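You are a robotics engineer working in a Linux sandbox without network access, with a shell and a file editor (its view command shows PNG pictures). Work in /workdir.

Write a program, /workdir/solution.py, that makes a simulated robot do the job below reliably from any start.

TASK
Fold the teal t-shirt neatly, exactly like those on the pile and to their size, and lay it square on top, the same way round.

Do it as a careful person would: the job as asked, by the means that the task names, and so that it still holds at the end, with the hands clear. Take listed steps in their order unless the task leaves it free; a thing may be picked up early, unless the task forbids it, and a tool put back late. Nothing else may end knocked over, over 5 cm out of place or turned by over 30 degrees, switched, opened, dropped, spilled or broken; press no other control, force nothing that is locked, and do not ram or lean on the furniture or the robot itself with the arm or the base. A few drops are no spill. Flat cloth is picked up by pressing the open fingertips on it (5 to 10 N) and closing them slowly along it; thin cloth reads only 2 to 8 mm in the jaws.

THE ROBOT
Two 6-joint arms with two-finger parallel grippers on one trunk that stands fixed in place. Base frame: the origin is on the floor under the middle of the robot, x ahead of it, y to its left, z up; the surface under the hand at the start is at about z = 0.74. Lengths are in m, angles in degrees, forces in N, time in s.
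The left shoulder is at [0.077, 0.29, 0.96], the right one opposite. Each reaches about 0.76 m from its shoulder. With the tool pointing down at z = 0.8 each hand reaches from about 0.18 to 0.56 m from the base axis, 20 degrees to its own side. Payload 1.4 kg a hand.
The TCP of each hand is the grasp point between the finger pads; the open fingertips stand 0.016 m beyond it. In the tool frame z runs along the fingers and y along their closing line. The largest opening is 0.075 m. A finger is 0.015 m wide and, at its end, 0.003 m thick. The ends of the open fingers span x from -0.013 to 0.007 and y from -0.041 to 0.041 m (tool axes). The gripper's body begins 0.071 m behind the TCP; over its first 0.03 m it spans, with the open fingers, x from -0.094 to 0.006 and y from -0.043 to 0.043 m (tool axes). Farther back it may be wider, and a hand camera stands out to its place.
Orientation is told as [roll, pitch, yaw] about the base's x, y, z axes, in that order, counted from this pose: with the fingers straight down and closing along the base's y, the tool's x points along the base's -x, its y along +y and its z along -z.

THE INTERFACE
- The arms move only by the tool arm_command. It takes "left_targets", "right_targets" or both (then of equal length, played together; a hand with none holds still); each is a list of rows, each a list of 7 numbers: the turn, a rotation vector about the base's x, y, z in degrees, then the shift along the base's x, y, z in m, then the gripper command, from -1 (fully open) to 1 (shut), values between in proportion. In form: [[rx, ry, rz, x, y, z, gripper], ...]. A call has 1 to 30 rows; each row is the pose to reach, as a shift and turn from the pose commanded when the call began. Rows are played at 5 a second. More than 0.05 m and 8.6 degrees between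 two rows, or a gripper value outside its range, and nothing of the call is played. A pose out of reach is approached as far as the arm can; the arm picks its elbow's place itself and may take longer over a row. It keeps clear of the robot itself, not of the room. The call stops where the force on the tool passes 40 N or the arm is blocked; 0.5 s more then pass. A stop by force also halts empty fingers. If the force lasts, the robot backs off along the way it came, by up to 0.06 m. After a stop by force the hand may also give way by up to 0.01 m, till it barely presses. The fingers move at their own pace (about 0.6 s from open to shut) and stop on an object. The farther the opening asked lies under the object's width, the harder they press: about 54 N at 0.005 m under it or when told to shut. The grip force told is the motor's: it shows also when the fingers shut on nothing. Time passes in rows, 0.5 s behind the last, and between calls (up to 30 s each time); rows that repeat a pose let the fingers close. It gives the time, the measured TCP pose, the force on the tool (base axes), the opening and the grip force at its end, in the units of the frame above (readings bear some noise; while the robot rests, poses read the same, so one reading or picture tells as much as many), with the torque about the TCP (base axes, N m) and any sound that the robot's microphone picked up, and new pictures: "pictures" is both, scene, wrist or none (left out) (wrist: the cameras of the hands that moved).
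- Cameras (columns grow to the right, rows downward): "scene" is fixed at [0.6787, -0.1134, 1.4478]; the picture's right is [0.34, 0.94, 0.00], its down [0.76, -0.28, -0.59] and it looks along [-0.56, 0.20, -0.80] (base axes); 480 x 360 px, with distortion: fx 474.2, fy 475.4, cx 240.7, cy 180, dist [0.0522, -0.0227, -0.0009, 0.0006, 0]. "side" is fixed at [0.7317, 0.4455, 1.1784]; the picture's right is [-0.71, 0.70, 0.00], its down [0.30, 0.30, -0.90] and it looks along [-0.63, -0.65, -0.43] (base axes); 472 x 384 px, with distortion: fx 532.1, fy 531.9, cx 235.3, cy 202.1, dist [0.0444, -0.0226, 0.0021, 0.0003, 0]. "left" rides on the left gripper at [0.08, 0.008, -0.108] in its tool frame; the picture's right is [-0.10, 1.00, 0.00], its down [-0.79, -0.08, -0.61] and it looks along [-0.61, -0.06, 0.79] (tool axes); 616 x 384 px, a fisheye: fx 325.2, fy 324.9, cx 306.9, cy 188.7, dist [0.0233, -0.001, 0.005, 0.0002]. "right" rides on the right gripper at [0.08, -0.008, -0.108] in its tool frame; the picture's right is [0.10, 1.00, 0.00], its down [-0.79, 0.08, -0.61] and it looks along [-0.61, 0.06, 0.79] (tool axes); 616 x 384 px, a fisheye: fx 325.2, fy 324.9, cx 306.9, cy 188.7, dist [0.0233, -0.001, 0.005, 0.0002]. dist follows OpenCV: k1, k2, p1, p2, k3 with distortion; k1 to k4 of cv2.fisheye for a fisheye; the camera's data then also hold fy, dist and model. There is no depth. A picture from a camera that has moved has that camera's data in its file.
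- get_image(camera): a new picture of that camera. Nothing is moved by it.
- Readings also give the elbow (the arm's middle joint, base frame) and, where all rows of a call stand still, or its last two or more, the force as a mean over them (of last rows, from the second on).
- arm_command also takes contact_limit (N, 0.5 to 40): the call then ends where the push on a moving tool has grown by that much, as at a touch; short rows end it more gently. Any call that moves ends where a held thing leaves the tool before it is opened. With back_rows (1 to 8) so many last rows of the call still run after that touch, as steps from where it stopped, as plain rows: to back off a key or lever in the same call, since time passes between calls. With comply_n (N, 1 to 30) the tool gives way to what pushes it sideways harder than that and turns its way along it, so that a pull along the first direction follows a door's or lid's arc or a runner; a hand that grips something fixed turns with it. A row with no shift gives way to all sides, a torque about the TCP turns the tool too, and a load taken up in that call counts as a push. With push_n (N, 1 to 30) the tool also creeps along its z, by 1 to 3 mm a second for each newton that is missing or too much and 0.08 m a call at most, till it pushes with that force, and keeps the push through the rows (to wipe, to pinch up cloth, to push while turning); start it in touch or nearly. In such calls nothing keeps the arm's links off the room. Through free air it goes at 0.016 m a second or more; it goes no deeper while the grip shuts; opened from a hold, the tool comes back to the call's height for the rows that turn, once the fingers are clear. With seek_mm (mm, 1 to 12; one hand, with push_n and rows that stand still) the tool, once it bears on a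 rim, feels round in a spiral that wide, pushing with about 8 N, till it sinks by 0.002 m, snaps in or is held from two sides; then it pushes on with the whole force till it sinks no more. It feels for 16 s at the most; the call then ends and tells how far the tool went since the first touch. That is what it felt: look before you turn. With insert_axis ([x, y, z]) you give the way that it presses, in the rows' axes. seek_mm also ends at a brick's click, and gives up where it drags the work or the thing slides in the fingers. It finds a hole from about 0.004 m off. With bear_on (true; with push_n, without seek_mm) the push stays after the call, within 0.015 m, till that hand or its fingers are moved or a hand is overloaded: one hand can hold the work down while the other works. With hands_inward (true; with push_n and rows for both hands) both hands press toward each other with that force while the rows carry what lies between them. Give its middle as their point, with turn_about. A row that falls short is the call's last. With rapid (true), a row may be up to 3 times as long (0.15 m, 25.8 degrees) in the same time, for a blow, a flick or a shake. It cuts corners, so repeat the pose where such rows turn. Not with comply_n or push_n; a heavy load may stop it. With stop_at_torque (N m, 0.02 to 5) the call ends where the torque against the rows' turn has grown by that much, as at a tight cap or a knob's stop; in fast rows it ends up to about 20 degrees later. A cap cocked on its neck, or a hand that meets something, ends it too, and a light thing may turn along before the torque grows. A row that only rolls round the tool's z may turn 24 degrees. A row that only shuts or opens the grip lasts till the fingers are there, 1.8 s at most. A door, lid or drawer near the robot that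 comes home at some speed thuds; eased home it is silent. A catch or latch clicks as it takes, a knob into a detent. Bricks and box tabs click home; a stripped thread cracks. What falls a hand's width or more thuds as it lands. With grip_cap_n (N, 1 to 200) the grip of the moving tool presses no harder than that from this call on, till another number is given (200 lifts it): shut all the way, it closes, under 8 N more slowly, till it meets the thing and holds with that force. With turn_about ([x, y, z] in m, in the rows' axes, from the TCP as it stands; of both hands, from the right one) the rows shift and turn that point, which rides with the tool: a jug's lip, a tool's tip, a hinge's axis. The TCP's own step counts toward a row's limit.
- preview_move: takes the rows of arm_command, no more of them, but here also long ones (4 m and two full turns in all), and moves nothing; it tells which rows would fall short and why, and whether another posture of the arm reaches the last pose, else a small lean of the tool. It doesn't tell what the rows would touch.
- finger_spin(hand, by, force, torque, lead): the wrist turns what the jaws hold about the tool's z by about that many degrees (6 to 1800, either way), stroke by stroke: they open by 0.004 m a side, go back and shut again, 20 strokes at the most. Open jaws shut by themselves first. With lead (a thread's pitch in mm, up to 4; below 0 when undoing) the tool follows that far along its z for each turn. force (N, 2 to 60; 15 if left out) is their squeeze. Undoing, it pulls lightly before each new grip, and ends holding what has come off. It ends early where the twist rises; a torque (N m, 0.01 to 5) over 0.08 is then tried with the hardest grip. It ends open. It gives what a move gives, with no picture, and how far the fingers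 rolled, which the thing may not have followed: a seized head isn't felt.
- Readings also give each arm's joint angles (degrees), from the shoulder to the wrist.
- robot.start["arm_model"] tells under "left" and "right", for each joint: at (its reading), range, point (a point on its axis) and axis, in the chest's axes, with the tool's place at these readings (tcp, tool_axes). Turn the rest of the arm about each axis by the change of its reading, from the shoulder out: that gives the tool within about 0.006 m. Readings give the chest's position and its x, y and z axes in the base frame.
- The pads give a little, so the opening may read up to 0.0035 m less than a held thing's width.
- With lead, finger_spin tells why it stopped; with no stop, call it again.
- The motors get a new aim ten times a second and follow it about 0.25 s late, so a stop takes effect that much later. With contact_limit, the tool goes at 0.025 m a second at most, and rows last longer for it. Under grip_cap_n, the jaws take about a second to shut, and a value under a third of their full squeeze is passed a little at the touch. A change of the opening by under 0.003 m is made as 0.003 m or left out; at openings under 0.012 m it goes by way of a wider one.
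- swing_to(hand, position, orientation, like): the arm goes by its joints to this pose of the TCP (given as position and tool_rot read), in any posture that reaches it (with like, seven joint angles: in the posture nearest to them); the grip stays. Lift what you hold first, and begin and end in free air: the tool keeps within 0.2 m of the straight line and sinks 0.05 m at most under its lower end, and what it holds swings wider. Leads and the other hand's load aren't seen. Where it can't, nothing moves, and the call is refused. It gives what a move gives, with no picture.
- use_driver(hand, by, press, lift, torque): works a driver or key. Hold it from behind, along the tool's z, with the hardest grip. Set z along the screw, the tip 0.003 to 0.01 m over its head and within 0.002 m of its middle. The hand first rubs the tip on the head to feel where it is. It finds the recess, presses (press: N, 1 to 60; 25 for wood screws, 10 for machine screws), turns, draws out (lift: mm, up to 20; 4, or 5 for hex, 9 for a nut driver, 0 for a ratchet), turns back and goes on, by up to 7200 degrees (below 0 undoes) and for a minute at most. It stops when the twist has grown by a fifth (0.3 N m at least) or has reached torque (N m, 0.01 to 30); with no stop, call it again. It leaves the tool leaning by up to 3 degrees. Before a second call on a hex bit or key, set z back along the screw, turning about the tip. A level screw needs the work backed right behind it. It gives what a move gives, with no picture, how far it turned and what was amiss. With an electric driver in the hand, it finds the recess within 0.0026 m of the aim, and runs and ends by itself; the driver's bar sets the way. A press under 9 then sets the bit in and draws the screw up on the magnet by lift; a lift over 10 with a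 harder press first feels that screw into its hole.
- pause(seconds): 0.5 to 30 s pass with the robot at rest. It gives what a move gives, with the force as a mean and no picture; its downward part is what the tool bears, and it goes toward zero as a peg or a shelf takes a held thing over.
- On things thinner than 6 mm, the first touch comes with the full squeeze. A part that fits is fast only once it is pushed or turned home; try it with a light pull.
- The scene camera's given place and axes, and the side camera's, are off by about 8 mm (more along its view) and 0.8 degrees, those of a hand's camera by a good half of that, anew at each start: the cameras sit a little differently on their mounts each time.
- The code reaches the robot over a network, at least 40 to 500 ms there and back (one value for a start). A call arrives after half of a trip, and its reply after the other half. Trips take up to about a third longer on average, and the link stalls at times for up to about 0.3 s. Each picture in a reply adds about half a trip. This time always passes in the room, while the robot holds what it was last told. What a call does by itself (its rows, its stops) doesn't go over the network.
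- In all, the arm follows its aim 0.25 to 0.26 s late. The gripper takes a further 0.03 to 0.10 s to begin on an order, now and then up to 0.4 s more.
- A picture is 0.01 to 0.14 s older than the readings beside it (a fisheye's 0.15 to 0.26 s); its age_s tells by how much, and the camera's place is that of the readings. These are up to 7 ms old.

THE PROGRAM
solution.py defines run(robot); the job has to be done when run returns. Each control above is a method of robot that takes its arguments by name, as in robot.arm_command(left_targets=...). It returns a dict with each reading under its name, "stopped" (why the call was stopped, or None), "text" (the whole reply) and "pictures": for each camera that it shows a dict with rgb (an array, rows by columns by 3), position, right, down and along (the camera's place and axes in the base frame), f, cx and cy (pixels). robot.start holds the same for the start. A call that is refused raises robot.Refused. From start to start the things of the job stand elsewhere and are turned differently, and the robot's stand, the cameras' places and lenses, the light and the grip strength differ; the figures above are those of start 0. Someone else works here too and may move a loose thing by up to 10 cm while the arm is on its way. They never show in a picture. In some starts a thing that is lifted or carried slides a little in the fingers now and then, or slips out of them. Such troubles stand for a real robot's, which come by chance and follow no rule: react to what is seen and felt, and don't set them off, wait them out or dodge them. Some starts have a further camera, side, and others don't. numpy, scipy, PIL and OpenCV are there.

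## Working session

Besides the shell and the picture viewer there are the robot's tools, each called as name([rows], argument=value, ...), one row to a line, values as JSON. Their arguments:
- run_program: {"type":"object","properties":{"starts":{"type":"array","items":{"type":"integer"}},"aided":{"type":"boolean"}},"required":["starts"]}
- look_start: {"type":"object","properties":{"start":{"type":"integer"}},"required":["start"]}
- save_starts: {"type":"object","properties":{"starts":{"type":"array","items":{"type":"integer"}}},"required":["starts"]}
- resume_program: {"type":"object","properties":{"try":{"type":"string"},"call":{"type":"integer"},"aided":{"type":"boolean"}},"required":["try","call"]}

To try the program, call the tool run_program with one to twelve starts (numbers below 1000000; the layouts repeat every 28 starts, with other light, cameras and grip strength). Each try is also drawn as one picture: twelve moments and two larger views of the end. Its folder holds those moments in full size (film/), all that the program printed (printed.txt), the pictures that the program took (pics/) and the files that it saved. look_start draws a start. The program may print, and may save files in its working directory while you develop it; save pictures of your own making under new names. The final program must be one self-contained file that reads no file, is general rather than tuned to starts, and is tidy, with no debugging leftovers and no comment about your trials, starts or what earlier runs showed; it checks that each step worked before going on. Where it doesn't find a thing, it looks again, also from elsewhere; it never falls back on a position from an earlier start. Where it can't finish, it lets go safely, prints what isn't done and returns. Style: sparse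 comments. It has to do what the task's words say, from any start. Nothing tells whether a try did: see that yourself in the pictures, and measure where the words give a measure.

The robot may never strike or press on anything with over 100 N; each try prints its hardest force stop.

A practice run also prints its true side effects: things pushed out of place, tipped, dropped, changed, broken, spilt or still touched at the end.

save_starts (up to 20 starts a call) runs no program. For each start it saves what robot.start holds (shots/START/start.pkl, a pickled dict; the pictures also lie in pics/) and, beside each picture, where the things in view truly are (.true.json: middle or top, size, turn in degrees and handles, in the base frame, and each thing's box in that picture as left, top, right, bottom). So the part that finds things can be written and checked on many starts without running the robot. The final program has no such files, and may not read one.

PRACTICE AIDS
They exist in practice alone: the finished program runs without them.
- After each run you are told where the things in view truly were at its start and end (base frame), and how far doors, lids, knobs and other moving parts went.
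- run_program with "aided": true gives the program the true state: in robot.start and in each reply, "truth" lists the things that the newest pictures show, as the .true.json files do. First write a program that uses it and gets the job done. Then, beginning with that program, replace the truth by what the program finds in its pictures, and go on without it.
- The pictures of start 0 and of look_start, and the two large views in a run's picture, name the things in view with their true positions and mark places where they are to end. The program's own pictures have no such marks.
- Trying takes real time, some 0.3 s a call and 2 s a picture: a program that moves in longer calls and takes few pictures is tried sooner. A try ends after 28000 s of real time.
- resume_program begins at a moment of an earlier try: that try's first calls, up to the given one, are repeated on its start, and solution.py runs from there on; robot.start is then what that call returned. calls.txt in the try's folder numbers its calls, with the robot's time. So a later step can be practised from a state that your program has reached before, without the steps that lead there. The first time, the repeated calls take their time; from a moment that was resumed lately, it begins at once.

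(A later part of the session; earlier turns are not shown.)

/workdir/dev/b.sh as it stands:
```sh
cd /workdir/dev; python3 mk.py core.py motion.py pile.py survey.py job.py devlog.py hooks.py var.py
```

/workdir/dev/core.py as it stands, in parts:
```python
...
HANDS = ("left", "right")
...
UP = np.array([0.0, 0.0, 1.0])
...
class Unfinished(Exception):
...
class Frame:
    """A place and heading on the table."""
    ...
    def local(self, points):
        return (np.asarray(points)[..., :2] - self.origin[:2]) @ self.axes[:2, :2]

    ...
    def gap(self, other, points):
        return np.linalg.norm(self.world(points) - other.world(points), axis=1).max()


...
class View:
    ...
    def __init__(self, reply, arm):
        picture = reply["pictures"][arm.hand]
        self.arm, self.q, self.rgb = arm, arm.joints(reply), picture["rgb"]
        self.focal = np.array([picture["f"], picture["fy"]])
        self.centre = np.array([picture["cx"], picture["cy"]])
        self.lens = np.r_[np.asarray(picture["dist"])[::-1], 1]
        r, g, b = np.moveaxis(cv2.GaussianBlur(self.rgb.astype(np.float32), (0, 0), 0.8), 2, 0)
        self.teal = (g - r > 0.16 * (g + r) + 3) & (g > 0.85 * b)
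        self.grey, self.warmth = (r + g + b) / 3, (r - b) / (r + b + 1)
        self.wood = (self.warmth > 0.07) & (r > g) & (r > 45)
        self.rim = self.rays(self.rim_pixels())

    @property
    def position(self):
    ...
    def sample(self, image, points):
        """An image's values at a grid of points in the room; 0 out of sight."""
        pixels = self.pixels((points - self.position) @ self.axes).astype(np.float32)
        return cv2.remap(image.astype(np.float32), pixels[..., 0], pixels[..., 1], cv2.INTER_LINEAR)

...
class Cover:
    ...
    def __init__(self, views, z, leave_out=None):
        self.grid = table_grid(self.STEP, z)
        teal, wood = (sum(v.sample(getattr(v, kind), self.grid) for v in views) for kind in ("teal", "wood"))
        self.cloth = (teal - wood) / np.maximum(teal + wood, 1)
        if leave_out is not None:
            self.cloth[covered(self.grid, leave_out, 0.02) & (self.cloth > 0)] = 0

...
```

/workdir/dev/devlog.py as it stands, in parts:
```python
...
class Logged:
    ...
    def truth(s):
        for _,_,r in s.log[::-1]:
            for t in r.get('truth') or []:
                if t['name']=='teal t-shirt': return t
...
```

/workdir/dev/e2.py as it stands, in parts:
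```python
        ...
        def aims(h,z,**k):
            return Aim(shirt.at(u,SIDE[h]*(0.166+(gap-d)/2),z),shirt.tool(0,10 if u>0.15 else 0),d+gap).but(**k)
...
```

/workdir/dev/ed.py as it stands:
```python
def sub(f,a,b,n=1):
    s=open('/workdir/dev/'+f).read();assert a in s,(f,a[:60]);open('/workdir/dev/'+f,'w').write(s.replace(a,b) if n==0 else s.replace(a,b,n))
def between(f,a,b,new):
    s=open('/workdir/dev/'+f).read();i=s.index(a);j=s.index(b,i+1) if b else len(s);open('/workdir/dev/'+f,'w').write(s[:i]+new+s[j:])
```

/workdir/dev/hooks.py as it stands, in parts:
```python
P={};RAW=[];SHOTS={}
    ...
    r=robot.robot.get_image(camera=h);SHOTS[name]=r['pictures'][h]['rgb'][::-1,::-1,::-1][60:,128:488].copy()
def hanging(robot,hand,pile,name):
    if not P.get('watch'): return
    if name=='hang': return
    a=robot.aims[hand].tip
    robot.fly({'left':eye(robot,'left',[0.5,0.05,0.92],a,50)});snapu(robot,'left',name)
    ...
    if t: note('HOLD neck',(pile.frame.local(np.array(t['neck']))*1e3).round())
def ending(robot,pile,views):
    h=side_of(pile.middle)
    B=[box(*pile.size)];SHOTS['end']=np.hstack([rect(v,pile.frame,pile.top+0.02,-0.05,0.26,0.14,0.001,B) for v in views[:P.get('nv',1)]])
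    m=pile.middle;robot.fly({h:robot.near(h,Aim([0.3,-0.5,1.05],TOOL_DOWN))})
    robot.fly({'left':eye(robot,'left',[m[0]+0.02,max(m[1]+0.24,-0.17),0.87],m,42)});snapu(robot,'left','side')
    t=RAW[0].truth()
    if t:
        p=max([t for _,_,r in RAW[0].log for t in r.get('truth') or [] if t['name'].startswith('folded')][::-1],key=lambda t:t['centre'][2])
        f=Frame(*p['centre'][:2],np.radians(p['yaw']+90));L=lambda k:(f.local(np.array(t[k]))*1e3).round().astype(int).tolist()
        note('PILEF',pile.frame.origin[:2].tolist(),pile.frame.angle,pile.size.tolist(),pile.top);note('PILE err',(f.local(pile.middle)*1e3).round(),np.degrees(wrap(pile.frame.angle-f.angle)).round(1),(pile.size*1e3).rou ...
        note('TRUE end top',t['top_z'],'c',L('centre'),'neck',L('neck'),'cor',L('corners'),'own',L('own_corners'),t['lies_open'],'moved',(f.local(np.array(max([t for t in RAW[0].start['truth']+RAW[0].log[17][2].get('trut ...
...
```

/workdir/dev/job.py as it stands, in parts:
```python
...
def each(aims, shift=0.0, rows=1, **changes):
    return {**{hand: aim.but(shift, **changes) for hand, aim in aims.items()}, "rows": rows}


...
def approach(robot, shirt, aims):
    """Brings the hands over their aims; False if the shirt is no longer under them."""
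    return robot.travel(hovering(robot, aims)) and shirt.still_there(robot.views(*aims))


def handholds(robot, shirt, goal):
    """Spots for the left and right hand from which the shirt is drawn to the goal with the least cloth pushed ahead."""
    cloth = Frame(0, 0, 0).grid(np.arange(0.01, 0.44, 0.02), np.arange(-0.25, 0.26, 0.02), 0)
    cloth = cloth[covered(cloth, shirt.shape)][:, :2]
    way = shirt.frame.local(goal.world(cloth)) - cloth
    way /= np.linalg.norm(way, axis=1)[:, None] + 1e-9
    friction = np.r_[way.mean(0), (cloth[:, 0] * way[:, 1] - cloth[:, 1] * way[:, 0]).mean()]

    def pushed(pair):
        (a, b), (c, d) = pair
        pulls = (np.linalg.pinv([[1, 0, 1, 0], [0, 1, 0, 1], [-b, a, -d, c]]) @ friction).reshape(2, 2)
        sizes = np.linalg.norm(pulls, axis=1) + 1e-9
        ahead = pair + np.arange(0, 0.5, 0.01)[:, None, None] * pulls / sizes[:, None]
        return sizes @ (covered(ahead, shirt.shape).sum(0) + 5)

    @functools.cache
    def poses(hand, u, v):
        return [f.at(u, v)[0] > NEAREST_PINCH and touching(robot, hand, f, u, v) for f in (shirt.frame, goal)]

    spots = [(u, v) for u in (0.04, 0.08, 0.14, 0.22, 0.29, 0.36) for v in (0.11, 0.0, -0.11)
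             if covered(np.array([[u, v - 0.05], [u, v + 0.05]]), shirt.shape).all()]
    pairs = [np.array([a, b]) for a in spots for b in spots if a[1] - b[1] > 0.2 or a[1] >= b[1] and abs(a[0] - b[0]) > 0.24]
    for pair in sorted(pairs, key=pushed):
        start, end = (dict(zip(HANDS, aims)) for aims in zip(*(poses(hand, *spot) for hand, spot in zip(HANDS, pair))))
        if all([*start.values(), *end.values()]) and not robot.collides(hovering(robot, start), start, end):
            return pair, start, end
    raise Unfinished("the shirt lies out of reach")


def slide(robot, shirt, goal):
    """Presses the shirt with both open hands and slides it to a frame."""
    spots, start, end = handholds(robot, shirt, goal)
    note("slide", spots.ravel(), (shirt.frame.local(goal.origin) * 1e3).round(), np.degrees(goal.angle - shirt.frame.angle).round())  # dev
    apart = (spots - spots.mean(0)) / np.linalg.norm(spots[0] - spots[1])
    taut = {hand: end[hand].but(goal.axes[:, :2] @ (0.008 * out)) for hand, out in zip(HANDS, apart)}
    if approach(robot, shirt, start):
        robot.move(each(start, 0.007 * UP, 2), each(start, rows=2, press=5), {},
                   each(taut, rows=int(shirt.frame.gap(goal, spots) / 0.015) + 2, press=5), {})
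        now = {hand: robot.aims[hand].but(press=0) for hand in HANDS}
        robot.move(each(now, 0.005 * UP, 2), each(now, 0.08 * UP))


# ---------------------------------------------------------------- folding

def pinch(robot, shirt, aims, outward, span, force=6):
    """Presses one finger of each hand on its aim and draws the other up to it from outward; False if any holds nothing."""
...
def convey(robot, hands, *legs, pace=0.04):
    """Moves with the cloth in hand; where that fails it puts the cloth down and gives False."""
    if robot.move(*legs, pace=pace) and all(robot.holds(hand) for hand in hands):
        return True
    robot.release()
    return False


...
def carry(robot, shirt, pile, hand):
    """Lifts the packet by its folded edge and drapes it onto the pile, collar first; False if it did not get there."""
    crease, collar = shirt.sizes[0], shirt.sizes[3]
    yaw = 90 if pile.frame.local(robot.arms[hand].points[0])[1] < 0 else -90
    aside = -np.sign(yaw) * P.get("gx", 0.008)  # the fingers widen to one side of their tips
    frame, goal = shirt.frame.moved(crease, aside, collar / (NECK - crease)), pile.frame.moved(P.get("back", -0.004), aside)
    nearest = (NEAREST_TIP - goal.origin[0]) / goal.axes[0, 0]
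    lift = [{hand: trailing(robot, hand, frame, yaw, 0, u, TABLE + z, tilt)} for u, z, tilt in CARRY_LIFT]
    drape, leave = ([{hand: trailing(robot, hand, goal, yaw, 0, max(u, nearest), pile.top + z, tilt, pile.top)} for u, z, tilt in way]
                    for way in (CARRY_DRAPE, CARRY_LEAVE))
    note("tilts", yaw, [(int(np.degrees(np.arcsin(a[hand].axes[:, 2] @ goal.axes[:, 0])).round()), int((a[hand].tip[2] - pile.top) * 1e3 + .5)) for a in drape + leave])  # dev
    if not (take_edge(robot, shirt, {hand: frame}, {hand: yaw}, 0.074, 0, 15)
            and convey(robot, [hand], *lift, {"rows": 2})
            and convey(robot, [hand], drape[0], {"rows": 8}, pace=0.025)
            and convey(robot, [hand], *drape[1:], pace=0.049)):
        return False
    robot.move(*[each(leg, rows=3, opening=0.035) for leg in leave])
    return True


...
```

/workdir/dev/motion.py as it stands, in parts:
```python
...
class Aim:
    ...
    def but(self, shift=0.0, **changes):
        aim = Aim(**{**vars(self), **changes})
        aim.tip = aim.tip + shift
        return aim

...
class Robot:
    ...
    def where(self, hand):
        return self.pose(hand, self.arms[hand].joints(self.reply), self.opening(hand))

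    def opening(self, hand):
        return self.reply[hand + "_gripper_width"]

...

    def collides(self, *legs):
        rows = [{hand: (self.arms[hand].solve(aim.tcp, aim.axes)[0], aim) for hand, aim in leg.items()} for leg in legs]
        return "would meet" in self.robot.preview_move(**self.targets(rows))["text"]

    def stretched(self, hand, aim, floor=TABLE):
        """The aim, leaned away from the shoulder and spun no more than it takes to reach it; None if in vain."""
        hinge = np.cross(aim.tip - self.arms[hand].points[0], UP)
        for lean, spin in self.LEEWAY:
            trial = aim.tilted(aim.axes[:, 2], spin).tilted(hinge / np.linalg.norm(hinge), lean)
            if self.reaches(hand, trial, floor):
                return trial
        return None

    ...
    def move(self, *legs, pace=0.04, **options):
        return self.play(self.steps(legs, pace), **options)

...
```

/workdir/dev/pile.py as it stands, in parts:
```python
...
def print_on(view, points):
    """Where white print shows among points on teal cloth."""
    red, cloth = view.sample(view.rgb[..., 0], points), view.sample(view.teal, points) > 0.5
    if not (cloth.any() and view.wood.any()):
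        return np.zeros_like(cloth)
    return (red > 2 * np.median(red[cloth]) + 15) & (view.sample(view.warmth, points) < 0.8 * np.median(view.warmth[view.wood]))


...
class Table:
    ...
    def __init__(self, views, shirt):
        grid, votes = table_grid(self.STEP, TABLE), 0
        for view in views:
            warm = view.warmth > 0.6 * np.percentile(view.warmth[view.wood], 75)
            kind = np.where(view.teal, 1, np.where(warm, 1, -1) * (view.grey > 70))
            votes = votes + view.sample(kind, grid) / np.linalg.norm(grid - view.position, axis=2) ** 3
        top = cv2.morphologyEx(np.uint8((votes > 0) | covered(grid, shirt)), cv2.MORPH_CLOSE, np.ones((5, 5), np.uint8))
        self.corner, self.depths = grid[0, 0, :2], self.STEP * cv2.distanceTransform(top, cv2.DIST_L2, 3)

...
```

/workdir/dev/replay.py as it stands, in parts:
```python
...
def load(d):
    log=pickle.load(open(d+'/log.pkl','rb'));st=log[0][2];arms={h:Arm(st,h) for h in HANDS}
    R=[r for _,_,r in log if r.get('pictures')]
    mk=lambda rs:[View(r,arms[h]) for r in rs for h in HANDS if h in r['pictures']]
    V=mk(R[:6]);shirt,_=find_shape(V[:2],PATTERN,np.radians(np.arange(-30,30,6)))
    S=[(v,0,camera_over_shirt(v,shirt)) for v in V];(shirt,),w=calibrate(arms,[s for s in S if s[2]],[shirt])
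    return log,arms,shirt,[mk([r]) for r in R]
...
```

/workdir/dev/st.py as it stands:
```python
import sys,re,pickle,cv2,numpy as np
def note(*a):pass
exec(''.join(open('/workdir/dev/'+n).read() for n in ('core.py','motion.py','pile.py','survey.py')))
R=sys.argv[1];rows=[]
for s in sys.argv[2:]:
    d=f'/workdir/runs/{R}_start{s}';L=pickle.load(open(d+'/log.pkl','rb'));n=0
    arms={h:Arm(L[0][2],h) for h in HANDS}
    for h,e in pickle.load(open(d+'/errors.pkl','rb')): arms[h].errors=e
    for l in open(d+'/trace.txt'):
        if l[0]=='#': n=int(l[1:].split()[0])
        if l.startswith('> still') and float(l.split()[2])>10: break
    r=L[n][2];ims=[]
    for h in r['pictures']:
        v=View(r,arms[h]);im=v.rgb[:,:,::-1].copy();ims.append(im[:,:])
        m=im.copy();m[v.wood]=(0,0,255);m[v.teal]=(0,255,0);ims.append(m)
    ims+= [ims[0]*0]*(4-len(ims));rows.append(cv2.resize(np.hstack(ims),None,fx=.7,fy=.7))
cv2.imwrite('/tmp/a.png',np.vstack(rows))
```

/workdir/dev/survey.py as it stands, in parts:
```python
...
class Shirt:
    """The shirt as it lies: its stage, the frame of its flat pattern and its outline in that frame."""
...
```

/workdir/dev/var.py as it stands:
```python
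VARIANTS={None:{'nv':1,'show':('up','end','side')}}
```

```bash
cd /workdir/runs; for d in 02[5-9]_* 03[0-7]_*; do [ -f $d/trace.txt ] && awk -v d=$d '/^> slide/{s=$0; w=1; bad=""} w&&/   ! (left|right) hand out/{bad="HIT"} w&&/^> stages/{match($0,/flat., [0-9]+/); print d, s, substr($0,RSTART+7,RLENGTH-7), bad; w=0}' $d/trace.txt; done | sed 's/_start/ /; s/> slide//; s/0\././g' | sort -k2,2n -s | awk '{$1=$1};1' | cut -c1-80 | paste - - 
```

```text
031 0 [ .36 .11 .36 -.11] [ 3. -12.] -2.0 19	037 0 [ .36 .11 .36 -.11] [ 3. -13.] -2.0 16
031 1 [ .22 .11 .04 -.11] [-16. 95.] -14.0 1	034 1 [ .22 .11 .04 -.11] [-15. 96.] -14.0 4
031 2 [ .04 .11 .04 -.11] [-53. 23.] -9.0 0	034 2 [ .04 .11 .04 -.11] [-48. 25.] -1.0 0
037 2 [ .04 .11 .04 -.11] [-49. 26.] -1.0 0	037 2 [ .04 . .29 -.11] [-8. 3.] -2.0 13 HIT
031 3 [ .36 .11 .14 -.11] [ 41. -44.] 2.0 16	034 3 [ .36 .11 .08 -.11] [ 46. -43.] 4.0 15
037 3 [ .36 .11 .08 -.11] [ 41. -43.] 2.0 14	037 3 [ .36 .11 .08 -.11] [ 4. -42.] 2.0 20
037 3 [ .36 .11 .08 -.11] [ 4. -41.] 2.0 16	031 4 [ .04 -.11 .29 -.11] [-19. -77.] 5.0 13 HIT
031 4 [ .04 -.11 .29 -.11] [-21. -75.] 5.0 10	031 4 [ .04 -.11 .29 -.11] [-21. -75.] 5.0 10
034 4 [ .04 -.11 .29 -.11] [-19. -77.] 5.0 11 HIT	034 4 [ .04 -.11 .29 -.11] [-2. -75.] 5.0 12
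034 4 [ .04 -.11 .29 -.11] [-21. -75.] 5.0 3 HIT	031 6 [.04 .11 .29 .11] [-38. 64.] -1.0 0 HIT
031 6 [.29 .11 .04 . ] [-4. 6.] -.0 1	037 6 [.29 .11 .04 . ] [-34. 59.] .0 0
031 7 [ .36 .11 .04 -.11] [21. 47.] -15.0 0	037 7 [ .36 .11 .04 -.11] [26. 49.] -16.0 0
031 8 [ .04 .11 .04 -.11] [-57. 22.] -6.0 5	034 8 [ .04 .11 .04 -.11] [-57. 31.] -8.0 3
031 9 [ .08 -.11 .36 -.11] [ 13. -64.] -4.0 17 HIT	031 9 [ .08 -.11 .36 -.11] [ 13. -61.] -4.0 14 HIT
031 9 [ .08 -.11 .36 -.11] [ 13. -61.] -4.0 17 HIT	034 9 [ .08 -.11 .36 -.11] [ 13. -63.] -4.0 15 HIT
034 9 [ .08 -.11 .36 -.11] [ 13. -6.] -4.0 14 HIT	034 9 [ .08 -.11 .36 -.11] [ 14. -6.] -4.0 18 HIT
031 11 [ .36 .11 .22 -.11] [13. 15.] -14.0 8	037 11 [ .36 -.11 .04 -.11] [12. 1.] -13.0 6 HIT
037 11 [ .36 -.11 .04 -.11] [1. 12.] -13.0 4	037 11 [ .36 -.11 .04 -.11] [1. 12.] -13.0 7 HIT
035 13 [ .36 .11 .36 -.11] [ 13. -12.] 2.0 0	035 16 [ .04 .11 .04 -.11] [-67. 2.] -7.0 0
037 16 [ .04 .11 .04 -.11] [-67. 2.] -8.0 0	037 16 [ .04 .11 .04 -.11] [-67. 22.] -9.0 0
035 20 [ .36 .11 .14 -.11] [ 36. -62.] 8.0 0	037 20 [ .36 .11 .14 -.11] [ 35. -62.] 8.0 0
035 24 [ .04 -.11 .29 -.11] [-22. -44.] -4.0 9 HIT	035 24 [ .04 -.11 .29 -.11] [-22. -42.] -4.0 16 HIT
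035 24 [ .04 -.11 .29 -.11] [-22. -42.] -4.0 14 HIT	037 24 [ .29 -.11 .04 -.11] [-22. -54.] .0 13
035 25 [ .14 .11 .36 -.11] [66. 83.] -8.0 14	035 26 [ .36 .11 .14 -.11] [ 25. -11.] -9.0 20
034 29 [ .22 .11 .04 -.11] [-16. 94.] -13.0 1	034 30 [ .04 .11 .04 -.11] [-51. 23.] -9.0 0
034 30 [ .04 . .29 -.11] [-9. 1.] -1.0 1 HIT	034 31 [ .36 .11 .08 -.11] [ 44. -42.] 3.0 6
034 32 [ .04 -.11 .29 -.11] [-2. -66.] 5.0 9 HIT	034 32 [ .04 -.11 .29 -.11] [-22. -65.] 4.0 3
034 32 [ .04 -.11 .29 -.11] [-21. -65.] 4.0 12 HIT	034 36 [ .04 .11 .04 -.11] [-58. 33.] -8.0 0
034 37 [ .08 -.11 .36 -.11] [ 14. -61.] -4.0 19 HIT	034 37 [ .08 -.11 .36 -.11] [ 14. -6.] -4.0 16 HIT
034 37 [ .08 -.11 .36 -.11] [ 13. -6.] -4.0 20 HIT	025 45 [ .36 .11 .36 -.11] [35. -8.] 3.0 9
026 45 [ .36 .11 .36 -.11] [34. -7.] 3.0 8	027 45 [ .36 .11 .36 -.11] [34. -7.] 3.0 9
028 45 [ .36 .11 .36 -.11] [33. -7.] 3.0 11	029 45 [ .36 .11 .36 -.11] [34. -8.] 3.0 11
030 45 [ .36 .11 .36 -.11] [34. -7.] 3.0 11	025 73 [ .36 .11 .36 -.11] [33. -7.] 3.0 17
026 73 [ .36 .11 .36 -.11] [34. -9.] 3.0 17	027 73 [ .36 .11 .36 -.11] [34. -8.] 3.0 18
028 73 [ .36 .11 .36 -.11] [34. -8.] 3.0 23	029 73 [ .36 .11 .36 -.11] [33. -8.] 3.0 22
030 73 [ .36 .11 .36 -.11] [33. -8.] 3.0 24	025 101 [ .36 .11 .36 -.11] [34. -7.] 3.0 19
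026 101 [ .36 .11 .36 -.11] [33. -7.] 3.0 19	027 101 [ .36 .11 .36 -.11] [34. -7.] 3.0 19
028 101 [ .36 .11 .36 -.11] [33. -7.] 3.0 18	029 101 [ .36 .11 .36 -.11] [34. -7.] 3.0 17
030 101 [ .36 .11 .36 -.11] [34. -6.] 3.0 18	025 129 [ .36 .11 .36 -.11] [33. -7.] 2.0 14
026 129 [ .36 .11 .36 -.11] [35. -9.] 3.0 20	027 129 [ .36 .11 .36 -.11] [32. -8.] 3.0 21
028 129 [ .36 .11 .36 -.11] [34. -8.] 3.0 16	029 129 [ .36 .11 .36 -.11] [33. -8.] 3.0 13
030 129 [ .36 .11 .36 -.11] [33. -6.] 2.0 12	025 157 [ .36 .11 .36 -.11] [33. -8.] 3.0 8
026 157 [ .36 .11 .36 -.11] [34. -7.] 3.0 10	027 157 [ .36 .11 .36 -.11] [33. -7.] 3.0 10
028 157 [ .36 .11 .36 -.11] [33. -8.] 3.0 7	029 157 [ .36 .11 .36 -.11] [33. -7.] 3.0 8
030 157 [ .36 .11 .36 -.11] [33. -7.] 3.0 8	025 185 [ .36 .11 .36 -.11] [33. -8.] 3.0 0
026 185 [ .36 .11 .36 -.11] [34. -7.] 3.0 0	027 185 [ .36 .11 .36 -.11] [33. -8.] 3.0 0
028 185 [ .36 .11 .36 -.11] [33. -9.] 3.0 0	029 185 [ .36 .11 .36 -.11] [34. -8.] 3.0 0
030 185 [ .36 .11 .36 -.11] [34. -7.] 3.0 0	026 213 [ .36 .11 .36 -.11] [33. -8.] 3.0 0
028 213 [ .36 .11 .36 -.11] [33. -8.] 3.0 0	029 213 [ .36 .11 .36 -.11] [34. -7.] 3.0 0
030 213 [ .36 .11 .36 -.11] [34. -7.] 3.0 0	028 241 [ .36 .11 .36 -.11] [35. -7.] 3.0 0
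029 241 [ .36 .11 .36 -.11] [34. -7.] 3.0 0	030 241 [ .36 .11 .36 -.11] [34. -7.] 3.0 5
030 269 [ .36 .11 .36 -.11] [35. -8.] 3.0 12	
```

```bash
cd /workdir/dev; cat > sc.py <<'EOF'
import pickle,cv2,numpy as np,json,glob,re
piles={int(a):(float(b),float(c)) for a,b,c in re.findall(r'(\d+)\(([-.\d]+),([-.\d]+),',open('piles.txt').read())}
ims=[]
for n in list(range(28))+[29,30,31,32,36,37,45,73]:
    p=pickle.load(open(f'/workdir/shots/{n}/start.pkl','rb'))['pictures'];s=p['scene'];im=s['rgb'][:,:,::-1].copy()
    d=np.r_[piles[n%28],.82]-s['position'];c=np.array([d@s['right'],d@s['down']])/(d@s['along'])*s['f']+[s['cx'],s['cy']]
    cv2.circle(im,tuple(c.astype(int).tolist()),5,(0,0,255),-1);im=cv2.resize(im,(320,240),interpolation=cv2.INTER_AREA)
    cv2.putText(im,str(n)+(' S' if 'side' in p else ''),(3,18),0,0.7,(0,0,255),2);ims.append(im)
cv2.imwrite('/tmp/a.png',np.vstack([np.hstack(ims[i:i+6]) for i in range(0,36,6)]))
EOF
python3 sc.py
```

```text
(no output)
```

View /tmp/a.png

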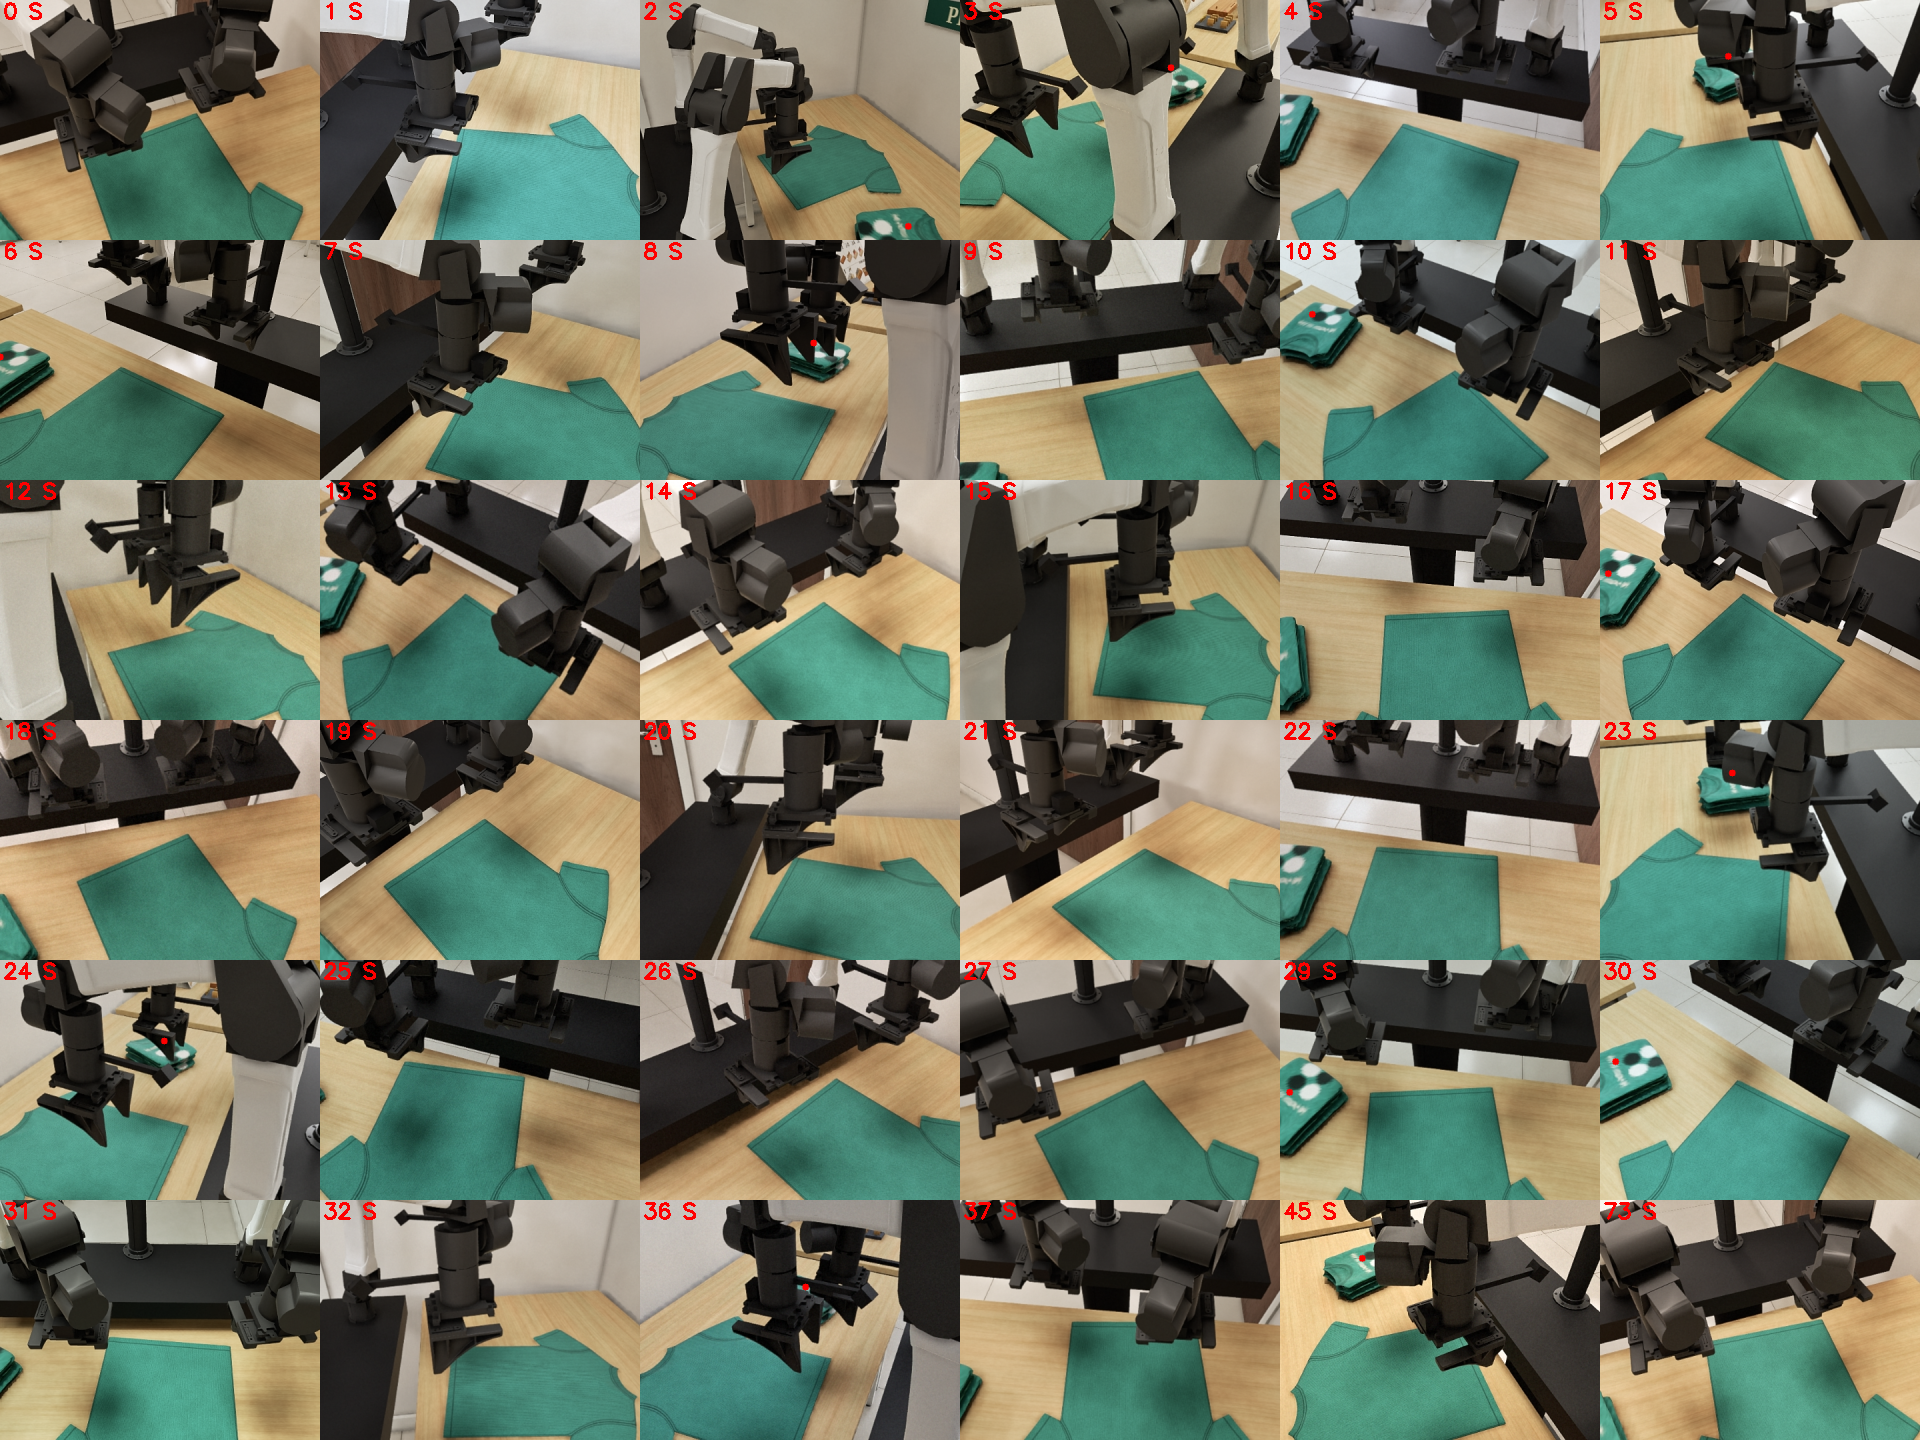

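```bash
cd /workdir/dev; cp job.py old/job_037.py; cat > /tmp/e.py <<'EOF'
from ed import *
sub('core.py','''        self.wood = (self.warmth > 0.07) & (r > g) & (r > 45)
''','''        self.wood = (self.warmth > 0.07) & (r > g) & (r > 45)
        self.wood_warmth, bright = (np.percentile(kind[self.wood], 75) if self.wood.any() else 1 for kind in (self.warmth, r))
        self.bare = self.wood & (self.warmth > 0.6 * self.wood_warmth) & (r > 0.45 * bright)
''')
sub('core.py','for kind in ("teal", "wood"))','for kind in ("teal", "bare"))')
sub('core.py','teal, wood = (sum','teal, bare = (sum')
sub('core.py','(teal - wood) / np.maximum(teal + wood, 1)','(teal - bare) / np.maximum(teal + bare, 1)')
sub('pile.py','''    if not (cloth.any() and view.wood.any()):
        return np.zeros_like(cloth)
    return (red > 2 * np.median(red[cloth]) + 15) & (view.sample(view.warmth, points) < 0.8 * np.median(view.warmth[view.wood]))
''','''    if not cloth.any():
        return cloth
    return (red > 2 * np.median(red[cloth]) + 15) & (view.sample(view.warmth, points) < 0.7 * view.wood_warmth)
''')
sub('pile.py','''            warm = view.warmth > 0.6 * np.percentile(view.warmth[view.wood], 75)
''','''            warm = view.warmth > 0.6 * view.wood_warmth
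''')
between('job.py','    spots = [(u, v) for u in (0.04','    raise Unfinished("the shirt lies out of reach")','''    pairs = [np.array([[a, 0.11], [b, -0.11]]) for a, b in itertools.product((0.04, 0.08, 0.14, 0.22, 0.29, 0.36), repeat=2)]
    for pair in sorted(pairs, key=pushed):
        start, end = (dict(zip(HANDS, aims)) for aims in zip(*(poses(hand, *spot) for hand, spot in zip(HANDS, pair))))
        if all([*start.values(), *end.values()]):
            return pair, start, end
''')
between('motion.py','    def collides','    def stretched','')
sub('job.py','''    """Presses the shirt with both open hands and slides it to a frame."""''','''    """Presses the shirt with both open hands and slides it to a frame; False if it was no longer under them."""''')
between('job.py','''    if approach(robot, shirt, start):
        robot.move(each(start, 0.007''','''

# ---------------------------------------------------------------- folding''','''    if not approach(robot, shirt, start):
        return False
    robot.move(each(start, 0.007 * UP, 2), each(start, rows=2, press=5), {},
               each(taut, rows=int(shirt.frame.gap(goal, spots) / 0.015) + 2, press=5), {})
    now = {hand: robot.aims[hand].but(press=0) for hand in HANDS}
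    robot.move(each(now, 0.005 * UP, 2), each(now, 0.08 * UP))
    return True
''')
sub('job.py','''                slide(robot, shirt, goal)
                shirt, slides = Shirt("flat", goal), slides + 1
''','''                if slide(robot, shirt, goal):
                    shirt, slides = Shirt("flat", goal), slides + 1
''')
sub('job.py','''            and convey(robot, [hand], *lift, {"rows": 2})
            and convey(robot, [hand], drape[0], {"rows": 8}, pace=0.025)
            and convey(robot, [hand], *drape[1:], pace=0.049)):
''','''            and spy(robot, hand, frame, "grip")  # dev
            and convey(robot, [hand], *lift, {"rows": 2})
            and spy(robot, hand, frame, "lift")  # dev
            and convey(robot, [hand], drape[0], {"rows": 8}, pace=0.025)
            and spy(robot, hand, goal, "hang")  # dev
            and convey(robot, [hand], *drape[1:], pace=0.049)
            and spy(robot, hand, goal, "laid")  # dev
            ):
''')
between('hooks.py','def hanging','def ending','''def spy(robot,hand,frame,name):
    if not P.get('spy'): return True
    r=robot.robot.get_image(camera=hand);t=RAW[0].truth();SHOTS[name]=r['pictures'][hand]['rgb'][:300,130:490,::-1].copy()
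    w=robot.where(hand);f=Frame(*w.tip[:2],frame.angle);L=lambda p:(np.c_[f.local(np.array(p)),np.array(p)[:,2]-w.tip[2]]*1e3).round().astype(int).tolist()
    note('SPY',name,'tip',(frame.local(w.tip)*1e3).round(),'w',round(robot.opening(hand)*1e3,1),'c,neck',L([t['centre'],t['neck']]),'cor',L(t['corners']) if len(t['corners'][0])==3 else (f.local(np.array(t['corners']))*1e3).round().astype(int).tolist())
    return True
''')
EOF
PYTHONPATH=. python3 /tmp/e.py; echo "VARIANTS={None:{'nv':1,'spy':1,'show':('up','hang','end')}}" > var.py; ./b.sh; python3 st.py 037 3 11 16 0; sed -i 's/m\[v.wood\]/m[v.bare]/' st.py; python3 st.py 037 3 11 16 0; python3 -c "
import cv2;i=cv2.imread('/tmp/a.png');cv2.imwrite('/tmp/a.png',cv2.resize(i,None,fx=.6,fy=.6,interpolation=cv2.INTER_AREA))"
```

```text
46 keys
```

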